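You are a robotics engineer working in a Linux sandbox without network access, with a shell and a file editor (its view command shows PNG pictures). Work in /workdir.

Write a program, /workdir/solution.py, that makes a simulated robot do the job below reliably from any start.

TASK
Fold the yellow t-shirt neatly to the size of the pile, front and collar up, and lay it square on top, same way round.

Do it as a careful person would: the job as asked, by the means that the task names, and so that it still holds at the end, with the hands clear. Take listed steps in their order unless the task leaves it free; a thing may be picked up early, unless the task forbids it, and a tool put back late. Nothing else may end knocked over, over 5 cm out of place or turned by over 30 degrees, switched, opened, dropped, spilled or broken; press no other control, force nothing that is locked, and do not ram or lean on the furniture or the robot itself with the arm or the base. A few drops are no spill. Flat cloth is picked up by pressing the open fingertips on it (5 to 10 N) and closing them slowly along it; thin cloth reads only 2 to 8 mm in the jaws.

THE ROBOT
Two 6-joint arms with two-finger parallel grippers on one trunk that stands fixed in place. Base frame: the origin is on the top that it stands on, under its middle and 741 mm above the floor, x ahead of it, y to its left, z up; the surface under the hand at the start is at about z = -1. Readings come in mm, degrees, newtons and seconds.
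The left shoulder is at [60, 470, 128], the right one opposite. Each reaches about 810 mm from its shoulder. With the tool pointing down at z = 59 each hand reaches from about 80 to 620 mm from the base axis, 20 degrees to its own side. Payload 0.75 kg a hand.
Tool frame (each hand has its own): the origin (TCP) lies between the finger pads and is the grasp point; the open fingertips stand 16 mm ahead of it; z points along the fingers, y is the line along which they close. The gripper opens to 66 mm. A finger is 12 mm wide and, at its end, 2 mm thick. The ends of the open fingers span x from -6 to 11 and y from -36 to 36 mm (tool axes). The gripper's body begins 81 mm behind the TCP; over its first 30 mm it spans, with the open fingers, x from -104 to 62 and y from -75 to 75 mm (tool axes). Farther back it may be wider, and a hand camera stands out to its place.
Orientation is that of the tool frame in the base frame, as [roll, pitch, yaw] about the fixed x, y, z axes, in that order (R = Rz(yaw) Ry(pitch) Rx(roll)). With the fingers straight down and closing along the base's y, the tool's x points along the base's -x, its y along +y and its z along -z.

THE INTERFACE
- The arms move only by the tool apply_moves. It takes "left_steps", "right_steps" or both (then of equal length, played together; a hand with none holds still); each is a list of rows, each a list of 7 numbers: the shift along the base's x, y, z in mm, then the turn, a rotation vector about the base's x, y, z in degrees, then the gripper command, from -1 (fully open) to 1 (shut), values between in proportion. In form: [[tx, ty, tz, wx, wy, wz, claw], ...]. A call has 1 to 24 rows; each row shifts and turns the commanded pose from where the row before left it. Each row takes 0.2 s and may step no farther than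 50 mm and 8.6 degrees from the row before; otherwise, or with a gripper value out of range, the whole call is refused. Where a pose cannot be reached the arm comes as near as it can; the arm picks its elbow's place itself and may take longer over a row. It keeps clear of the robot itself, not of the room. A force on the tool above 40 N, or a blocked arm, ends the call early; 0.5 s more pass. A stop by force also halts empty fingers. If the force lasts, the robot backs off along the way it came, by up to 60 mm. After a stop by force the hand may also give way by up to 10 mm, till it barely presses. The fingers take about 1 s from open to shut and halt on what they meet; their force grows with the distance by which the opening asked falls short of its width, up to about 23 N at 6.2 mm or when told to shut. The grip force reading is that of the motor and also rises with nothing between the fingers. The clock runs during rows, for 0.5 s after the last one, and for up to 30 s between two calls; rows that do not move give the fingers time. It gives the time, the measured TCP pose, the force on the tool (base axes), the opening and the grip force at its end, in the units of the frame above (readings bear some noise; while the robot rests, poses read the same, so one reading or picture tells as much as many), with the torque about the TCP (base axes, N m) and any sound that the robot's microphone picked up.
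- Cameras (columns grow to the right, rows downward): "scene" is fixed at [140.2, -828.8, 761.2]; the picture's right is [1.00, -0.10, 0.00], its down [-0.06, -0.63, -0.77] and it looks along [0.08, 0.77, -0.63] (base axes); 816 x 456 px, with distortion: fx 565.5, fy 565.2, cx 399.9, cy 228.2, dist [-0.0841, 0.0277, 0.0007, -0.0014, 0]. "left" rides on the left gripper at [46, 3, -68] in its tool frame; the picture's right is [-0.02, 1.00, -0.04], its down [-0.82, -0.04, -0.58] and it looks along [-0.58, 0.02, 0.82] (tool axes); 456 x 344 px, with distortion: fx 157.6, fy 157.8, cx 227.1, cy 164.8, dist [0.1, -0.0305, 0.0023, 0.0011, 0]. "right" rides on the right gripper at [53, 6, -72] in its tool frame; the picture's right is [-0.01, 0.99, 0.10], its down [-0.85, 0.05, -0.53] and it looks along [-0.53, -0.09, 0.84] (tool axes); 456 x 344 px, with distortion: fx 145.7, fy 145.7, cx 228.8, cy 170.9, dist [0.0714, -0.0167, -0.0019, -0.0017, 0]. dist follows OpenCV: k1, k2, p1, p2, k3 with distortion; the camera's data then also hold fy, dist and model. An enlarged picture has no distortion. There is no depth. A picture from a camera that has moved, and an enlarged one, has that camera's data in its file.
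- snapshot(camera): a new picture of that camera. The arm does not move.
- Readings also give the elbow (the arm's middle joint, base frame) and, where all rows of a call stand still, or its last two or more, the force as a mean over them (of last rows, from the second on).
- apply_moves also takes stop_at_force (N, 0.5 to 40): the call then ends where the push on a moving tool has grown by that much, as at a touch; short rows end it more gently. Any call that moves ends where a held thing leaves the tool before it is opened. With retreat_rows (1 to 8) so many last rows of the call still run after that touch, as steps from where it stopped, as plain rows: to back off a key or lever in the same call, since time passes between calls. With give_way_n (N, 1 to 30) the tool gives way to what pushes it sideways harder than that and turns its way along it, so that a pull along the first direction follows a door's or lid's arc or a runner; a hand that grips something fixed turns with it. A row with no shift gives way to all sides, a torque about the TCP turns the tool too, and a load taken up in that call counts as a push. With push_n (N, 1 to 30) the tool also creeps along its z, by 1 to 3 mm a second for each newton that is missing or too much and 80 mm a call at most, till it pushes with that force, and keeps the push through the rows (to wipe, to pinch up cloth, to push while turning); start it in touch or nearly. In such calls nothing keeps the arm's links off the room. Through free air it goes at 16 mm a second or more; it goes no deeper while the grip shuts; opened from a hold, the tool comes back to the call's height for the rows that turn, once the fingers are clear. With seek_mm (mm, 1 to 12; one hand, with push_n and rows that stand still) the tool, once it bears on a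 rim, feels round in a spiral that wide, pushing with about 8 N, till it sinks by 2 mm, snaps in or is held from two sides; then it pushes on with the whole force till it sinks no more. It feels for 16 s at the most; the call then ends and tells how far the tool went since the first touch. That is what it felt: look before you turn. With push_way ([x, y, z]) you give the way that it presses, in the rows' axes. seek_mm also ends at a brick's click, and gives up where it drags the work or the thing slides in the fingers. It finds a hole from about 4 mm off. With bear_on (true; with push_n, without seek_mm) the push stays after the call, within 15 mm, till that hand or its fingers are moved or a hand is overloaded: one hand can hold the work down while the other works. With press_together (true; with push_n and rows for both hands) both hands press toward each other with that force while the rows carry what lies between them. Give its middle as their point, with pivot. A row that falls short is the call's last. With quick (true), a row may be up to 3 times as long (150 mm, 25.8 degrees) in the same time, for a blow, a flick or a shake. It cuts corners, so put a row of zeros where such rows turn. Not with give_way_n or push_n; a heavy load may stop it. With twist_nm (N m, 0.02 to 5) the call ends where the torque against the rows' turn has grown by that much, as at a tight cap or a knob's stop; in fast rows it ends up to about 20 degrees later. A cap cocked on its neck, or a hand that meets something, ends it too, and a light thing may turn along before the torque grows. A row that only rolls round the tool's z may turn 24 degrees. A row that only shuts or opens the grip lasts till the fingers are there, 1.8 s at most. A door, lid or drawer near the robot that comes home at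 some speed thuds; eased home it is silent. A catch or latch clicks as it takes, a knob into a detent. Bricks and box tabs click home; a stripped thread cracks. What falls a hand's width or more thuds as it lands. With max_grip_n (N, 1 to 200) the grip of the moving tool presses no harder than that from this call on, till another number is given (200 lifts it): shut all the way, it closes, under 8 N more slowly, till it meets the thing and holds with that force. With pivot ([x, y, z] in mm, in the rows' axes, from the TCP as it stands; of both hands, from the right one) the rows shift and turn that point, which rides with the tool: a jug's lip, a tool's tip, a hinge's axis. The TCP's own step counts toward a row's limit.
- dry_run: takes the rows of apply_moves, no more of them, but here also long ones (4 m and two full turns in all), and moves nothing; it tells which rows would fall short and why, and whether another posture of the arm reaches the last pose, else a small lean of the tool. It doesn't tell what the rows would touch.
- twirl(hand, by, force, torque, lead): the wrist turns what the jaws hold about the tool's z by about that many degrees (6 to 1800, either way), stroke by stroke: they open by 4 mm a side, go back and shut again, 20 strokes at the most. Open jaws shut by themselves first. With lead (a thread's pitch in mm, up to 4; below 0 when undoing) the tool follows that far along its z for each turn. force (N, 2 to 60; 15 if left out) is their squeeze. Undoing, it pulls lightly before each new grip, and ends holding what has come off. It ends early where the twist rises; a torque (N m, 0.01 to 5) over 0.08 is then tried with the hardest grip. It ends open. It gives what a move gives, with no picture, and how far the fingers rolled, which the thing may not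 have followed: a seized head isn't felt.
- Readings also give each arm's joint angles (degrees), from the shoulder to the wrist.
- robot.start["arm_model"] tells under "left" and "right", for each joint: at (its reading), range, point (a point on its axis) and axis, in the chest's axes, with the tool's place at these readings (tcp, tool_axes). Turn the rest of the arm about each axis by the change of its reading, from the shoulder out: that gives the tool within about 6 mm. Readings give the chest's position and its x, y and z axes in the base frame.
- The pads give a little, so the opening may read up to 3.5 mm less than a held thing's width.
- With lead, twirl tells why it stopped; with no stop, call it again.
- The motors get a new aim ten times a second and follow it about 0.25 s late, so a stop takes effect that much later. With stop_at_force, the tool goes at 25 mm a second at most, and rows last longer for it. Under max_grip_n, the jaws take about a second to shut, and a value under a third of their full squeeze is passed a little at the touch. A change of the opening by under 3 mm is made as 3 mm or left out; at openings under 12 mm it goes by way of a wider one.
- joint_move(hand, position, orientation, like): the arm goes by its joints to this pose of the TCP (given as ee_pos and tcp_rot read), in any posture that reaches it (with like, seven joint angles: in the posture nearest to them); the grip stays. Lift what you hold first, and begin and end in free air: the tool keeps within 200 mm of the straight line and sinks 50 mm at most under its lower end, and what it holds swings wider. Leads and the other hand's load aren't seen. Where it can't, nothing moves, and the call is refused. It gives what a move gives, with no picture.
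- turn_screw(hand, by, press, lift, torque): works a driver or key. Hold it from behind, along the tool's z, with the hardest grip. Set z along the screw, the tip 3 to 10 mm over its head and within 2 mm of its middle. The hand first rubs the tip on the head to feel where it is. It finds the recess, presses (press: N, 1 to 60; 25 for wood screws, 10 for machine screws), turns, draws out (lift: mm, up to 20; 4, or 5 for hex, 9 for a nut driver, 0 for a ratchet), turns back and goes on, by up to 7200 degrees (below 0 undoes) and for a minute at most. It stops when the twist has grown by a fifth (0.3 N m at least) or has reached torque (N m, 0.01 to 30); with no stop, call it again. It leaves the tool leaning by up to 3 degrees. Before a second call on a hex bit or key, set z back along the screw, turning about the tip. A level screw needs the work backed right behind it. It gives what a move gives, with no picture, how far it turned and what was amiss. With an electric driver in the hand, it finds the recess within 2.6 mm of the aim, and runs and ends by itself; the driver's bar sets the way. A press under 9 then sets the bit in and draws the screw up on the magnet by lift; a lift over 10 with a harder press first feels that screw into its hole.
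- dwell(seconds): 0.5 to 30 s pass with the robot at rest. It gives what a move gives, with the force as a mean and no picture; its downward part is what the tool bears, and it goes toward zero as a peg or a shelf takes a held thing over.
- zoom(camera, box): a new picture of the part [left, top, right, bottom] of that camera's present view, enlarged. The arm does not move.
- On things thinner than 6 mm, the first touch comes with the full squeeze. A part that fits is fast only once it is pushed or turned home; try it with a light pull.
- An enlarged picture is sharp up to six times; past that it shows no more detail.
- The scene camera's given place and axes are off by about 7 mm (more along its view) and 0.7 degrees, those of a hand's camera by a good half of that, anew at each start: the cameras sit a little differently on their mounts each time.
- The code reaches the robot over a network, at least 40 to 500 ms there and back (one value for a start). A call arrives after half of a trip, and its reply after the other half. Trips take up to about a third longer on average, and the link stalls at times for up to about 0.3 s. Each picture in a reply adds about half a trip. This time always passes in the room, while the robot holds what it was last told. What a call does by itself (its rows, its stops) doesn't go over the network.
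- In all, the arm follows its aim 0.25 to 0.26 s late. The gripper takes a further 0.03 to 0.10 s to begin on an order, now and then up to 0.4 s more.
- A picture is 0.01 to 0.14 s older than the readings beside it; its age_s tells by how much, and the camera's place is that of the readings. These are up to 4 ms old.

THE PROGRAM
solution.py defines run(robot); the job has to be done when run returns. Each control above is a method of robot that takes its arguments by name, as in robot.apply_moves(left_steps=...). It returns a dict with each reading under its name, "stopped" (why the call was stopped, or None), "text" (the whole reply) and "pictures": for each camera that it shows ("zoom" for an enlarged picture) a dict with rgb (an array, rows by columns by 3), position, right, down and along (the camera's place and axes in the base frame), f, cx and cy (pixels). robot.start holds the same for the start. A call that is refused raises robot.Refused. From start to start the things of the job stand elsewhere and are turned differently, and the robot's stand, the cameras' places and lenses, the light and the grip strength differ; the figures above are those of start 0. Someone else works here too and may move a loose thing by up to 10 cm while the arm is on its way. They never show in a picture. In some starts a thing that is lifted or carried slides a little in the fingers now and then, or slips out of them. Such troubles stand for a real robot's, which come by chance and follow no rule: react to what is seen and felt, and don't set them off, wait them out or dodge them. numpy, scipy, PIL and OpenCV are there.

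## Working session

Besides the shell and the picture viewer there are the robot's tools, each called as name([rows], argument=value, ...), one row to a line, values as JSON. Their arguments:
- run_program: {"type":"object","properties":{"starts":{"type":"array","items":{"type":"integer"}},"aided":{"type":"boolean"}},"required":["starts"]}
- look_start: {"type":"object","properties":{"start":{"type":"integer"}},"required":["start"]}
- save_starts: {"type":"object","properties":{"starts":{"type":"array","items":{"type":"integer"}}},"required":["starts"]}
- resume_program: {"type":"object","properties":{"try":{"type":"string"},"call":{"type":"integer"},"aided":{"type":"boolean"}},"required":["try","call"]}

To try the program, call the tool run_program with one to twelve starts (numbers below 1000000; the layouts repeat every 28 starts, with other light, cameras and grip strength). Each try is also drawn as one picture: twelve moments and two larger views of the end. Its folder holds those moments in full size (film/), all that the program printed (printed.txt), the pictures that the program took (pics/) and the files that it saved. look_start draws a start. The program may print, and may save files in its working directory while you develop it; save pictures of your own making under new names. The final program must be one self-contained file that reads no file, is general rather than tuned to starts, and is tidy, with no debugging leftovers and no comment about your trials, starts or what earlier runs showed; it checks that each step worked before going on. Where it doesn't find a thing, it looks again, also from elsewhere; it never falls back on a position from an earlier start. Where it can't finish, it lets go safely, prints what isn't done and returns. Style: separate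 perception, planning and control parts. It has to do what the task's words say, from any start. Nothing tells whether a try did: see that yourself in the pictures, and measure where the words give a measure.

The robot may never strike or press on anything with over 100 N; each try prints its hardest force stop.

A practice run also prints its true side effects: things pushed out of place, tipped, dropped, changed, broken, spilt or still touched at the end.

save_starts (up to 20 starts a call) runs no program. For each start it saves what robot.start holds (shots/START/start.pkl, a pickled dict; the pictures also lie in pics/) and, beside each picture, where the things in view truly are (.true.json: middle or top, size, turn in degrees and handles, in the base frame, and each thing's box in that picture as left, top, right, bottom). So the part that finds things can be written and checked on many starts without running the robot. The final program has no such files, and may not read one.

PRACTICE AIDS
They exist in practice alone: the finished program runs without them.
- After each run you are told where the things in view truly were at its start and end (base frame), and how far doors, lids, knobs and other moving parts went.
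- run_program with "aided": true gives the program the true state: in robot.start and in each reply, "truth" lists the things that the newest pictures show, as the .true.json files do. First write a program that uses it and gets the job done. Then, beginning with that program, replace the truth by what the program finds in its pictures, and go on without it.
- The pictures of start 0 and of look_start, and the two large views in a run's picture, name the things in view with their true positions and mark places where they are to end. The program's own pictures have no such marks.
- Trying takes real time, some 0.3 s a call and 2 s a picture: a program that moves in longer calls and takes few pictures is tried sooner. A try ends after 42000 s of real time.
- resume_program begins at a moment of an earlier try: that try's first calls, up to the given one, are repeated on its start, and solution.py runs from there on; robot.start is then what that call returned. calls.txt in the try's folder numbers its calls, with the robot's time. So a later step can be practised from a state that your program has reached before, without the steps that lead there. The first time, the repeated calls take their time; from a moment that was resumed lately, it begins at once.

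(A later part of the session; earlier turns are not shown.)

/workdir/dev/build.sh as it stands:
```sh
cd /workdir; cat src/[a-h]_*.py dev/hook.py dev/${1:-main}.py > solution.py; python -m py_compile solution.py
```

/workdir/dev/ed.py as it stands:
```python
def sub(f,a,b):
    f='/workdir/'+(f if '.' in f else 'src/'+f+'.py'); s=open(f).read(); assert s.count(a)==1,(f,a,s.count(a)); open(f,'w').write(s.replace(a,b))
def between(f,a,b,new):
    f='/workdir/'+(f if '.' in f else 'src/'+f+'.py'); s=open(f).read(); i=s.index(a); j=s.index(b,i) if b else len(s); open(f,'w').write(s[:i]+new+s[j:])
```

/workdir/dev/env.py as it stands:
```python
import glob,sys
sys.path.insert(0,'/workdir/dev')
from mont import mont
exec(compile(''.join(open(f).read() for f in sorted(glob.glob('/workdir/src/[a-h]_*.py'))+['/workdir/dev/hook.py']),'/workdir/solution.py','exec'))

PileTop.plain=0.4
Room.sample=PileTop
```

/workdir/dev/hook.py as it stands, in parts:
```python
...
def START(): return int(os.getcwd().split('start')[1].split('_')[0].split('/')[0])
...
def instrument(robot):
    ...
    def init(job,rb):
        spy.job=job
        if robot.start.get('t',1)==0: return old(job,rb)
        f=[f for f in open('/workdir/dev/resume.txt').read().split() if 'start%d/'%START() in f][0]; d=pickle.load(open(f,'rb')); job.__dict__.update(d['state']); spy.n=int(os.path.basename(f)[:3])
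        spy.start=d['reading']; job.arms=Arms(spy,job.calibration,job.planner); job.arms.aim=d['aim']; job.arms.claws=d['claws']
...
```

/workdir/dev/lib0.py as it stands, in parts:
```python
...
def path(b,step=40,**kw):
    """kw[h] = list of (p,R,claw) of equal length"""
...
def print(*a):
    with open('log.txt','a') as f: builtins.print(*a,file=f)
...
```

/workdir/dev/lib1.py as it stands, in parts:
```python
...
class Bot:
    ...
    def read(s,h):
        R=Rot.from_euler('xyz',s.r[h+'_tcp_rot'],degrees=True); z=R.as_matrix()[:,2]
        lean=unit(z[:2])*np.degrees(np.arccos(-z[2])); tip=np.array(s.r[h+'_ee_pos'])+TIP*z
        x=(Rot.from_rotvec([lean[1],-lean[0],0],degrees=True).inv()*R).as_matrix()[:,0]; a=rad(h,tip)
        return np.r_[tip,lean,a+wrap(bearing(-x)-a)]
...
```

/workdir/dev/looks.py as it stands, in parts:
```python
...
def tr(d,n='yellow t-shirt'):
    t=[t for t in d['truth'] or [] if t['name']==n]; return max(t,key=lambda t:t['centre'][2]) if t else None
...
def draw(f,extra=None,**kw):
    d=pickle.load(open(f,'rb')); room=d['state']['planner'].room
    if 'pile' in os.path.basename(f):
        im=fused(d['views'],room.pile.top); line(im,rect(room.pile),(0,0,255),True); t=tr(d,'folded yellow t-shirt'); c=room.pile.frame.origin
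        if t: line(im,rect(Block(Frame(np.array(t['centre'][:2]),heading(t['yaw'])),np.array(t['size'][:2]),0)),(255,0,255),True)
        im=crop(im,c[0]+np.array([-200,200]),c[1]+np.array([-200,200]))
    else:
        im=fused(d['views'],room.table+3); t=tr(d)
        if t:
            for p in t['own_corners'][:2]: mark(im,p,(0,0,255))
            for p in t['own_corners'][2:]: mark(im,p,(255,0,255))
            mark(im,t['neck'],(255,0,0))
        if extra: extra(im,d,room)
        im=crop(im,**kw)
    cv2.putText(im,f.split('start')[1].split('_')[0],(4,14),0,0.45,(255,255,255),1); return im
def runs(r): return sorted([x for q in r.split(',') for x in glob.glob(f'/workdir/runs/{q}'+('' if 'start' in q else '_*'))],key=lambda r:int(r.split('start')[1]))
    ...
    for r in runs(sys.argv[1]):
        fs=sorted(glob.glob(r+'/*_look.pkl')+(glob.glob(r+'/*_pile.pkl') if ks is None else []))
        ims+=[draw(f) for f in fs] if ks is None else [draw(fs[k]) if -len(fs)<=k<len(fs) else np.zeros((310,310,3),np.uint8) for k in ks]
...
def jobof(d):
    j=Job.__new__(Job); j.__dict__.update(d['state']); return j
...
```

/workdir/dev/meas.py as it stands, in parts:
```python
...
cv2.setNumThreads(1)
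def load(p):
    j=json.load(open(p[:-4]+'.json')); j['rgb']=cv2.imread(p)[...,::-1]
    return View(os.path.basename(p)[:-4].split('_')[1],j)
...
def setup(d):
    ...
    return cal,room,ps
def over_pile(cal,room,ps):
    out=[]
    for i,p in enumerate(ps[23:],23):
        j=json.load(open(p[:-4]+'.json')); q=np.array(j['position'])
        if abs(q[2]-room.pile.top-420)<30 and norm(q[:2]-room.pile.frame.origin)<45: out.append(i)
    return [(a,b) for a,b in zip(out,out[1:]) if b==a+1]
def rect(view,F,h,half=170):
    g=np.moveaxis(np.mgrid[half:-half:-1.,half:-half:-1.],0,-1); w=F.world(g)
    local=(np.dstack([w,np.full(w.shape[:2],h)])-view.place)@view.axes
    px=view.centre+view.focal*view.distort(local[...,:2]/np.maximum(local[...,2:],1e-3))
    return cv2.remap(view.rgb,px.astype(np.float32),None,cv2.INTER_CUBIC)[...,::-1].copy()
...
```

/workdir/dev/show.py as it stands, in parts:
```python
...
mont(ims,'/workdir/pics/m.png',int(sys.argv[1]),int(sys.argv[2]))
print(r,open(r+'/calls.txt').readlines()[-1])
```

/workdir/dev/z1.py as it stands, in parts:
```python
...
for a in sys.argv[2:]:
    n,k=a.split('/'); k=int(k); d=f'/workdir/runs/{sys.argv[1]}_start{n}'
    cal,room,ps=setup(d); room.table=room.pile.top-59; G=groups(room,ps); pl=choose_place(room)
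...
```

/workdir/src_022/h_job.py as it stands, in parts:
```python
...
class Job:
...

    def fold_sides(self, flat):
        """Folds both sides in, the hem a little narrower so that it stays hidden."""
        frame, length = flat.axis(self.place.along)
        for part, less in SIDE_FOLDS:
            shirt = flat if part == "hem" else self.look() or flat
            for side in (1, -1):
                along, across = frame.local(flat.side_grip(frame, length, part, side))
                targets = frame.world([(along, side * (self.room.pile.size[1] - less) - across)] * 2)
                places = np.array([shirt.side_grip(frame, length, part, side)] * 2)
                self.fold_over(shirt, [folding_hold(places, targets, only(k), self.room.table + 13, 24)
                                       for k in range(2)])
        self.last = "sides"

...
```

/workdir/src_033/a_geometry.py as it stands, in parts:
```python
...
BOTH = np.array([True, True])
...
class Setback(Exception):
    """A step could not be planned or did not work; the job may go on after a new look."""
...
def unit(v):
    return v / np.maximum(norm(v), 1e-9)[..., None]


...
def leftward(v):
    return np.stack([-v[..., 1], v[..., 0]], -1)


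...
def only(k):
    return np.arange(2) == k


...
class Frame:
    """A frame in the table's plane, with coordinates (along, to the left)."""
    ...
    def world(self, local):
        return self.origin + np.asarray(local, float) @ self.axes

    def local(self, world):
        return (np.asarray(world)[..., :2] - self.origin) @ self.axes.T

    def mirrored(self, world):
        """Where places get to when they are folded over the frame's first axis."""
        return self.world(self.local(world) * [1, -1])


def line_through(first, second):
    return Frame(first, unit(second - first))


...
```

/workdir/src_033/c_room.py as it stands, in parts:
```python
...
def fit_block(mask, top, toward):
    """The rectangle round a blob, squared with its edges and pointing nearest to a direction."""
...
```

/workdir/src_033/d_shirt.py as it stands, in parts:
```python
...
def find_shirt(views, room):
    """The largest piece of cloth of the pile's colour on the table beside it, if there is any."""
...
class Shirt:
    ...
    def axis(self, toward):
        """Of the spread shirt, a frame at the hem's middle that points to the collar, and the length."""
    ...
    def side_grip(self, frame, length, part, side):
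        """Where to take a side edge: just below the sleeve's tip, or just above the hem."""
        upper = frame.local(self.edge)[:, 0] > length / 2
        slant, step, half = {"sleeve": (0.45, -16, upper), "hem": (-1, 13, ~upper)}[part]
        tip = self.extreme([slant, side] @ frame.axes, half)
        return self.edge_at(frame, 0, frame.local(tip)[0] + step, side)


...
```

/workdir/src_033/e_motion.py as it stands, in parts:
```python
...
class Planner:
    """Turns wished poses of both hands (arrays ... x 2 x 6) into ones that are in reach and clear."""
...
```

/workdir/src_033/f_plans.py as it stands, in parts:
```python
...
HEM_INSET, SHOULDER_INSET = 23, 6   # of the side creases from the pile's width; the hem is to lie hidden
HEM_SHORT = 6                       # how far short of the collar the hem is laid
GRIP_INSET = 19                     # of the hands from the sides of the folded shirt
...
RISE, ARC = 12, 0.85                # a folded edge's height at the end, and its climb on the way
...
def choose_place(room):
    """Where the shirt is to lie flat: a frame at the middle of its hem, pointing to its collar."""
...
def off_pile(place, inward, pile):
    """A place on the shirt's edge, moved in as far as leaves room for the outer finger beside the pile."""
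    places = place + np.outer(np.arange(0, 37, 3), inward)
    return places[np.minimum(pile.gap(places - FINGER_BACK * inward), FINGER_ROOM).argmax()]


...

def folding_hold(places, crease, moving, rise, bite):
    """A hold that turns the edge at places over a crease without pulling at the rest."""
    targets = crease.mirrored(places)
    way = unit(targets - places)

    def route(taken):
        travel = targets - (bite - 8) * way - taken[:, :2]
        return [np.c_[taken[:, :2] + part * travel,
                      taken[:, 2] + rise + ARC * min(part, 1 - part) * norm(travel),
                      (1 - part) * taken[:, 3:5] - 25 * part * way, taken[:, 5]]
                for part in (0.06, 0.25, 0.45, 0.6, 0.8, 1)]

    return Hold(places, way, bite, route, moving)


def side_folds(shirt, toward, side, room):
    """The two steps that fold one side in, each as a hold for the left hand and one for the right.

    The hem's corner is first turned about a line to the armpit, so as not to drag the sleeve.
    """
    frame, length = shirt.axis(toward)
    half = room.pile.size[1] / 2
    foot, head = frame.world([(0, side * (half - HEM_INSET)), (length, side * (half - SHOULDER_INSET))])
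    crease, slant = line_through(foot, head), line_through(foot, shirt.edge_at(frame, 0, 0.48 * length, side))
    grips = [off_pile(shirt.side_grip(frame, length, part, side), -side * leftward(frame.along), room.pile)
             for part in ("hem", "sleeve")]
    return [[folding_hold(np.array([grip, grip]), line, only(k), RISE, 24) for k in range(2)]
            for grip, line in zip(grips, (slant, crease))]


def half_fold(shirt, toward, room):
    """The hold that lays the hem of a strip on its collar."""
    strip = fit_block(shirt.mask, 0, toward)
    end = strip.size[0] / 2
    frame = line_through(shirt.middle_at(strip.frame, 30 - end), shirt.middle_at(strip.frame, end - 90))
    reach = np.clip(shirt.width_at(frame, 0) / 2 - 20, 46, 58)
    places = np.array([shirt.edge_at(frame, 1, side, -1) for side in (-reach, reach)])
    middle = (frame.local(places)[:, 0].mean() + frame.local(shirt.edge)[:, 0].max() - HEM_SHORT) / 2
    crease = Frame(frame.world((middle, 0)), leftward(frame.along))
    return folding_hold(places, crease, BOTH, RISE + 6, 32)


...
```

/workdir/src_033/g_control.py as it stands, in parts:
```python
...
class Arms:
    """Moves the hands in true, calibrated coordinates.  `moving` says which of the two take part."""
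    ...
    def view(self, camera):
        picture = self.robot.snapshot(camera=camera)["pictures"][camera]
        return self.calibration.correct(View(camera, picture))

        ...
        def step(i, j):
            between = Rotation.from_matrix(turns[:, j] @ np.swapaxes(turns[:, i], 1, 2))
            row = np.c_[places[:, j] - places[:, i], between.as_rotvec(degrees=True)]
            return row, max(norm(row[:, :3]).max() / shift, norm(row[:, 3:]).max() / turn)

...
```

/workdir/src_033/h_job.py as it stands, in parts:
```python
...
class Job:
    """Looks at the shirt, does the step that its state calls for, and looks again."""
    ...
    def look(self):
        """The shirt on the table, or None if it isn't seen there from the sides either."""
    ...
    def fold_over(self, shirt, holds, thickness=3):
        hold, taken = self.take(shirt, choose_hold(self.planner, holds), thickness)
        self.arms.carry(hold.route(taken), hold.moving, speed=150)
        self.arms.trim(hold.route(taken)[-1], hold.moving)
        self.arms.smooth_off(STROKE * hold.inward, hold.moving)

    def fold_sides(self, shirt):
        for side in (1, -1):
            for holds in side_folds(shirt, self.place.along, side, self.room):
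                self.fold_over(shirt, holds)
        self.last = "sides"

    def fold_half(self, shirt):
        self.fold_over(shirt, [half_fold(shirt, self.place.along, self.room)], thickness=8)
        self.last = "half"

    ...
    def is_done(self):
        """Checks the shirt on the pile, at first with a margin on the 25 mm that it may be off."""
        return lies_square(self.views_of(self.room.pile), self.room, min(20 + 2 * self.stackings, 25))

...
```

View /workdir/pics/z1.png

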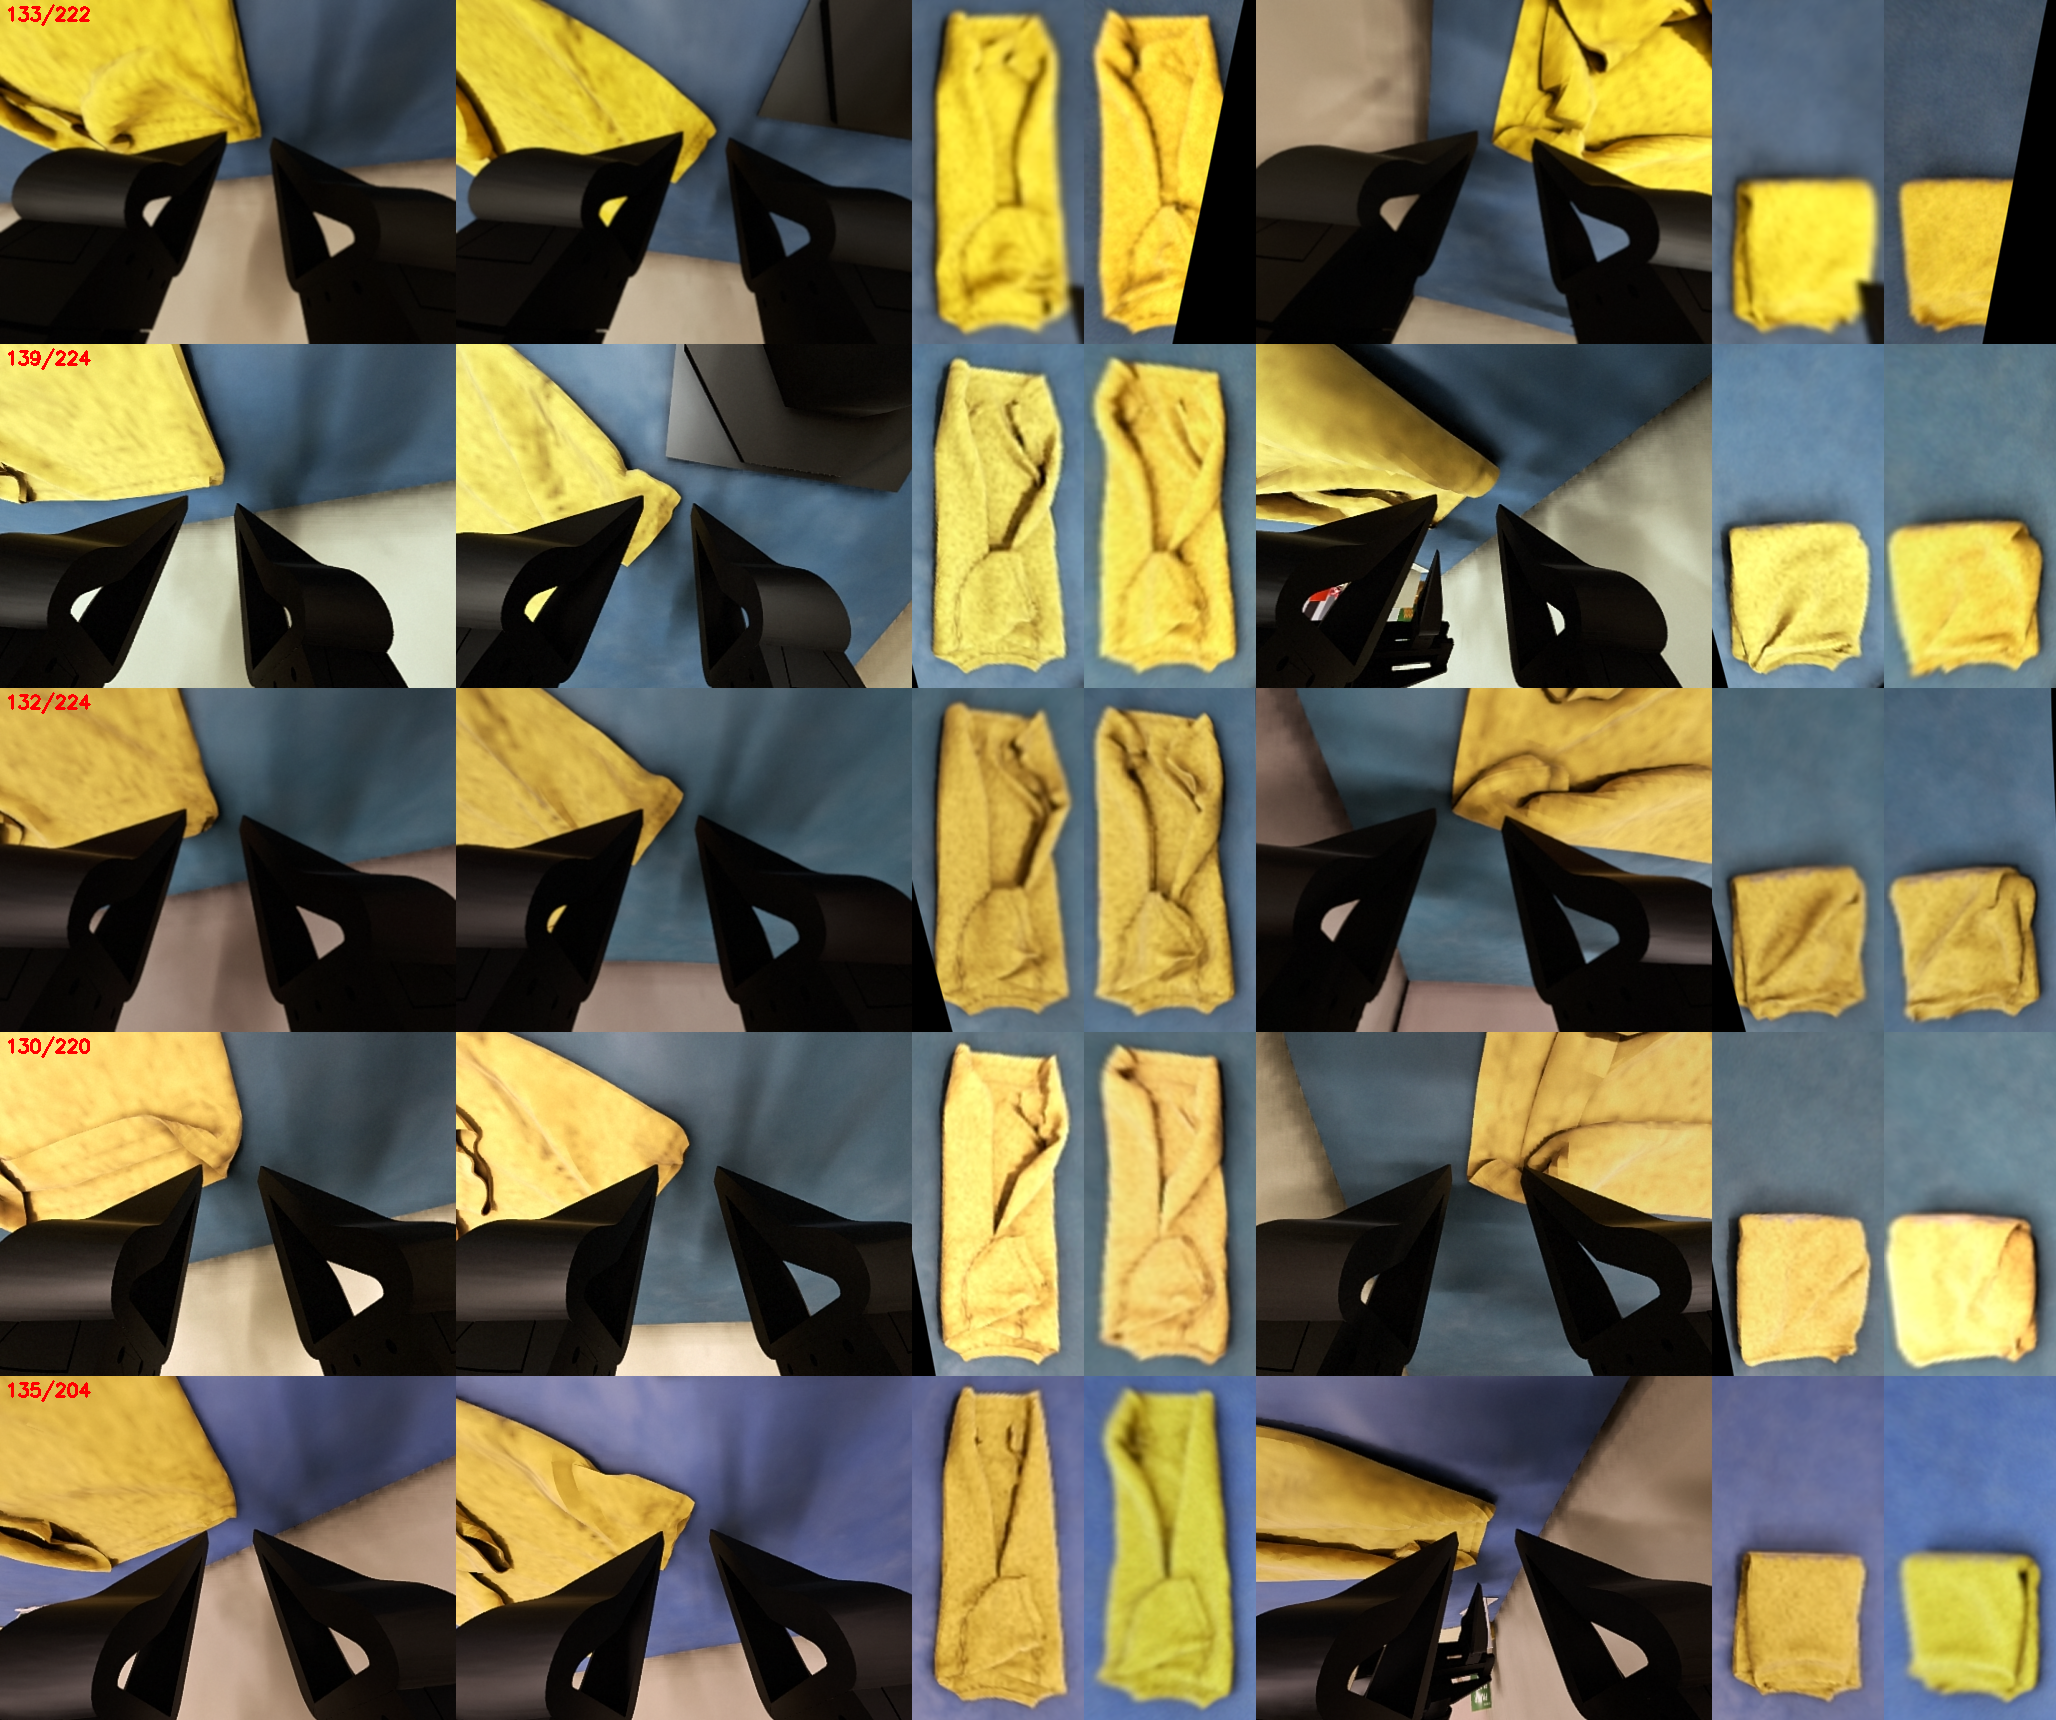

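```bash
cd /workdir/dev; python - <<'EOF'
from ed import sub, between
between('f_plans','def folding_hold(','    way = unit(targets','''def folding_hold(places, targets, moving, rise, bite):
    """A hold that turns the edge at places over to targets without pulling at the rest."""
''')
between('f_plans','def side_folds(','def half_fold(','''def side_fold(flat, shirt, toward, side, part, room):
    """Holds for either hand that fold the hem's corner or the sleeve in.

    The part is taken where it lies now, and brought to where it belongs by the shirt as it lay flat.
    """
    frame, length = flat.axis(toward)
    half = room.pile.size[1] / 2
    crease = line_through(*frame.world([(0, side * (half - HEM_INSET)), (length, side * (half - SHOULDER_INSET + SLANT * (part == "hem")))]))
    before, now = (state.side_grip(frame, length, part, side) for state in (flat, shirt))
    grip = off_pile(now, -side * leftward(frame.along), room.pile)
    target = crease.mirrored(before + grip - now)
    return [folding_hold(np.array([grip] * 2), np.array([target] * 2), only(k), RISE, 24) for k in range(2)]


''')
sub('f_plans',"folding_hold(places, crease, BOTH,","folding_hold(places, crease.mirrored(places), BOTH,")
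sub('f_plans',"HEM_SHORT = 6 ","SLANT = 0\nHEM_SHORT = 6 ")
between('h_job','    def fold_sides(','    def fold_half(','''    def fold_sides(self, flat):
        """Folds each side in: the hem's corner, and then the sleeve, which has been drawn along a little."""
        shirt = flat
        for side in (1, -1):
            self.fold_over(shirt, side_fold(flat, shirt, self.place.along, side, "hem", self.room))
            shirt = self.look()
            if shirt is None:
                raise Setback("the shirt is not where it was seen")
            self.fold_over(shirt, side_fold(flat, shirt, self.place.along, side, "sleeve", self.room))
        self.last = "sides"

''')
sub('dev/hook.py',"""        f=[f for f in open('/workdir/dev/resume.txt')""","""        if os.path.exists('/workdir/dev/state_%d.pkl'%START()):
            job.__dict__.update(pickle.load(open('/workdir/dev/state_%d.pkl'%START(),'rb'))); job.arms=Arms(spy,job.calibration,job.planner); return
        f=[f for f in open('/workdir/dev/resume.txt')""")
EOF
cat > res.py <<'EOF'
from env import *
src=open('/workdir/dev/meas.py').read(); exec(src[src.index('def load'):src.index('def over_pile')])
for a in sys.argv[2:]:
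    n,k=a.split('/'); d=f'/workdir/runs/{sys.argv[1]}_start{n}'
    cal,room,ps=setup(d); room.table=room.pile.top-59; pl=choose_place(room)
    st=dict(calibration=cal,planner=Planner(room),place=pl,last='hem',held=pl.world([(25,-150),(25,150)]),trail=pl.along,lifts=['hem'],misses=0,tried=[],stackings=0)
    pickle.dump(st,open(f'/workdir/dev/state_{n}.pkl','wb'))
    i=[int(os.path.basename(p).split('_')[0]) for p in ps].index(int(k))
    print(a,[l.strip() for l in open(d+'/calls.txt') if 'snapshot' in l][i])
EOF
python res.py 033 129/146 135/148 133/167 139/169 132/169 130/164 136/168 134/147
cat > mainr.py <<'EOF'
def run(robot):
    job=Job(instrument(robot))
    for _ in range(3):
        job.step()
        if job.last is None: return
    print(job.is_done())
EOF
sh build.sh mainr
```

```text
129/146 122 172.1 s snapshot
135/148 127 168.8 s snapshot
133/167 142 186.6 s snapshot
139/169 141 241.7 s snapshot
132/169 142 239.7 s snapshot
130/164 139 191.2 s snapshot
136/168 141 227.3 s snapshot
134/147 122 164.1 s snapshot
```

resume_program(try="033_start129", call=117, aided=true)

```text
start 129: the program ran to its end; ended at 315 s after 106 calls; force stops 0; side effects: none; picture: runs/035_start129/film.png
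truly, at the start (base frame, mm): yellow t-shirt middle [182.0, 112.0, 24.0], its own corners (two of the hem, then the upper outer ends) [[200.0, 106.0, 0.0], [163.0, 162.0, 0.0], [140.0, 197.0, 4.0], [251.0, 41.0, 0.0]], the middle of its top edge [176.0, 226.0, 0.0], 24% lying open; price sign middle [565.0, -233.0, 50.0], turned -69.0 degrees; picnic flask middle [316.0, -792.0, 85.0], turned -85.0 degrees; paper plates box middle [629.0, -753.0, 159.0], turned -77.0 degrees; folded yellow t-shirt middle [130.0, -203.0, 51.0], turned -66.0 degrees; picnic beaker middle [222.0, -800.0, 40.0], turned -85.0 degrees; folded yellow t-shirt middle [141.0, -201.0, 29.0], turned -65.0 degrees; folded yellow t-shirt middle [134.0, -197.0, 9.0], turned -67.0 degrees
truly, at the end (base frame, mm): yellow t-shirt middle [121.0, -217.0, 78.0], its own corners (two of the hem, then the upper outer ends) [[160.0, -160.0, 63.0], [167.0, -215.0, 75.0], [213.0, -235.0, 62.0], [189.0, -212.0, 62.0]], the middle of its top edge [234.0, -162.0, 62.0], 27% lying open; folded yellow t-shirt middle [130.0, -203.0, 51.0], turned -66.0 degrees; folded yellow t-shirt middle [141.0, -201.0, 29.0], turned -65.0 degrees; folded yellow t-shirt middle [134.0, -197.0, 9.0], turned -67.0 degrees
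False
```

resume_program(try="033_start133", call=137, aided=true)

```text
start 133: the program ran to its end; ended at 292 s after 82 calls; force stops 0; side effects: none; picture: runs/036_start133/film.png
truly, at the start (base frame, mm): yellow t-shirt middle [197.0, 35.0, 23.0], its own corners (two of the hem, then the upper outer ends) [[215.0, 29.0, -1.0], [177.0, 84.0, -1.0], [152.0, 118.0, 3.0], [269.0, -33.0, -2.0]], the middle of its top edge [187.0, 149.0, -1.0], 24% lying open; folded yellow t-shirt middle [174.0, -245.0, 50.0], turned -106.0 degrees; folded yellow t-shirt middle [182.0, -253.0, 28.0], turned -105.0 degrees; folded yellow t-shirt middle [178.0, -244.0, 8.0], turned -107.0 degrees; price sign middle [517.0, -423.0, 49.0], turned -54.0 degrees
truly, at the end (base frame, mm): yellow t-shirt middle [323.0, 120.0, 18.0], its own corners (two of the hem, then the upper outer ends) [[261.0, 111.0, 12.0], [304.0, 90.0, -1.0], [267.0, 39.0, 41.0], [395.0, 98.0, -1.0]], the middle of its top edge [494.0, 79.0, 15.0], 31% lying open; folded yellow t-shirt middle [174.0, -245.0, 50.0], turned -106.0 degrees; folded yellow t-shirt middle [182.0, -253.0, 28.0], turned -105.0 degrees; price sign middle [517.0, -423.0, 49.0], turned -54.0 degrees; folded yellow t-shirt middle [178.0, -244.0, 8.0], turned -107.0 degrees
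```

```bash
cd /workdir/dev; cat > z2.py <<'EOF'
from looks import *
src=open('/workdir/dev/meas.py').read(); exec(src[src.index('def rect'):src.index('def one')])
rows=[]
for r in [x for q in sys.argv[1:] for x in runs(q)]:
    row=[]; F=None; seen=set()
    for f in sorted(glob.glob(r+'/*_look.pkl'))[:5]:
        d=pickle.load(open(f,'rb')); j=jobof(d); s=find_shirt(d['views'],j.room); t=tr(d)
        if F is None: A,L=s.axis(j.place.along); F=Frame(A.world((L/2,0)),-A.along)
        k=len(seen); seen.add(f); b=fit_block(s.mask,0,j.place.along)
        print(r[-12:],k,[[*A.local(np.array(c)).round().astype(int).tolist(),int(c[2])] for c in t['own_corners']],'neck',A.local(np.array(t['neck'])).round(),'top',t['top_z'],b.size.round())
        if k==0: continue
        vs=d['views']; full=lambda a,b:np.where(a.max(-1,keepdims=True)>0,a,b)
        ims=[rect(v,F,j.room.table+5,260) for v in vs[:2]]
        if k<3: row.append(full(ims[k%2],ims[1-k%2]))
        else: row+=[im[:,130:390] for im in ims]
    ps=sorted(glob.glob(r+'/*_pile.pkl'))
    if ps:
        d=pickle.load(open(ps[-1],'rb')); P=jobof(d).room.pile
        im=full(*[rect(v,P.frame,P.top+20,260) for v in d['views']]).copy(); cv2.rectangle(im,(165,145),(355,375),(0,0,255),1); row.append(im[:,130:390])
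    row=np.hstack(row); row=np.pad(row,((0,0),(0,2340-row.shape[1]),(0,0))); cv2.putText(row,r[-12:],(5,25),0,0.8,(0,0,255),2); rows.append(row)
im=np.vstack(rows); cv2.imwrite('/workdir/pics/z2.png',cv2.resize(im,None,fx=.7,fy=.7,interpolation=cv2.INTER_AREA))
EOF
python z2.py 035 036; grep -h -E 'CHECK|SETBACK' ../runs/03[56]*/log.txt
```

```text
035_start129 0 [[13, -143, 9], [18, 143, 6], [359, 235, 4], [360, -207, 1]] neck [439.  -2.] top 30.0 [447. 447.]
035_start129 1 [[12, -156, 9], [24, 5, 18], [318, 218, 5], [355, -209, 0]] neck [430.   6.] top 30.0 [453. 421.]
035_start129 2 [[12, 5, 8], [34, 12, 8], [349, 46, 24], [284, -201, 1]] neck [423.  -4.] top 37.0 [438. 274.]
035_start129 3 [[15, 7, 8], [35, 11, 8], [355, 65, 15], [362, 26, 22]] neck [427.  13.] top 38.0 [436. 182.]
035_start129 4 [[415, 13, 14], [374, 7, 20], [357, 69, 11], [375, 29, 15]] neck [435.  18.] top 51.0 [216. 180.]
036_start133 0 [[15, -147, 10], [14, 145, 12], [364, 226, 4], [352, -239, 10]] neck [440.   2.] top 24.0 [449. 465.]
036_start133 1 [[7, -145, 11], [27, -1, 21], [313, 222, 4], [337, -235, 7]] neck [428.   7.] top 27.0 [450. 462.]
036_start133 2 [[29, 0, 19], [32, 6, 25], [371, -6, 18], [306, -231, 7]] neck [423.  -2.] top 33.0 [455. 316.]
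036_start133 3 [[32, 2, 20], [33, 7, 25], [374, 7, 14], [351, 51, 15]] neck [426.   5.] top 36.0 [453. 187.]
CHECK lies_flat True
CHECK is_strip True
CHECK is_parcel True
CHECK lies_square False
CHECK lies_flat True
CHECK is_strip False
```

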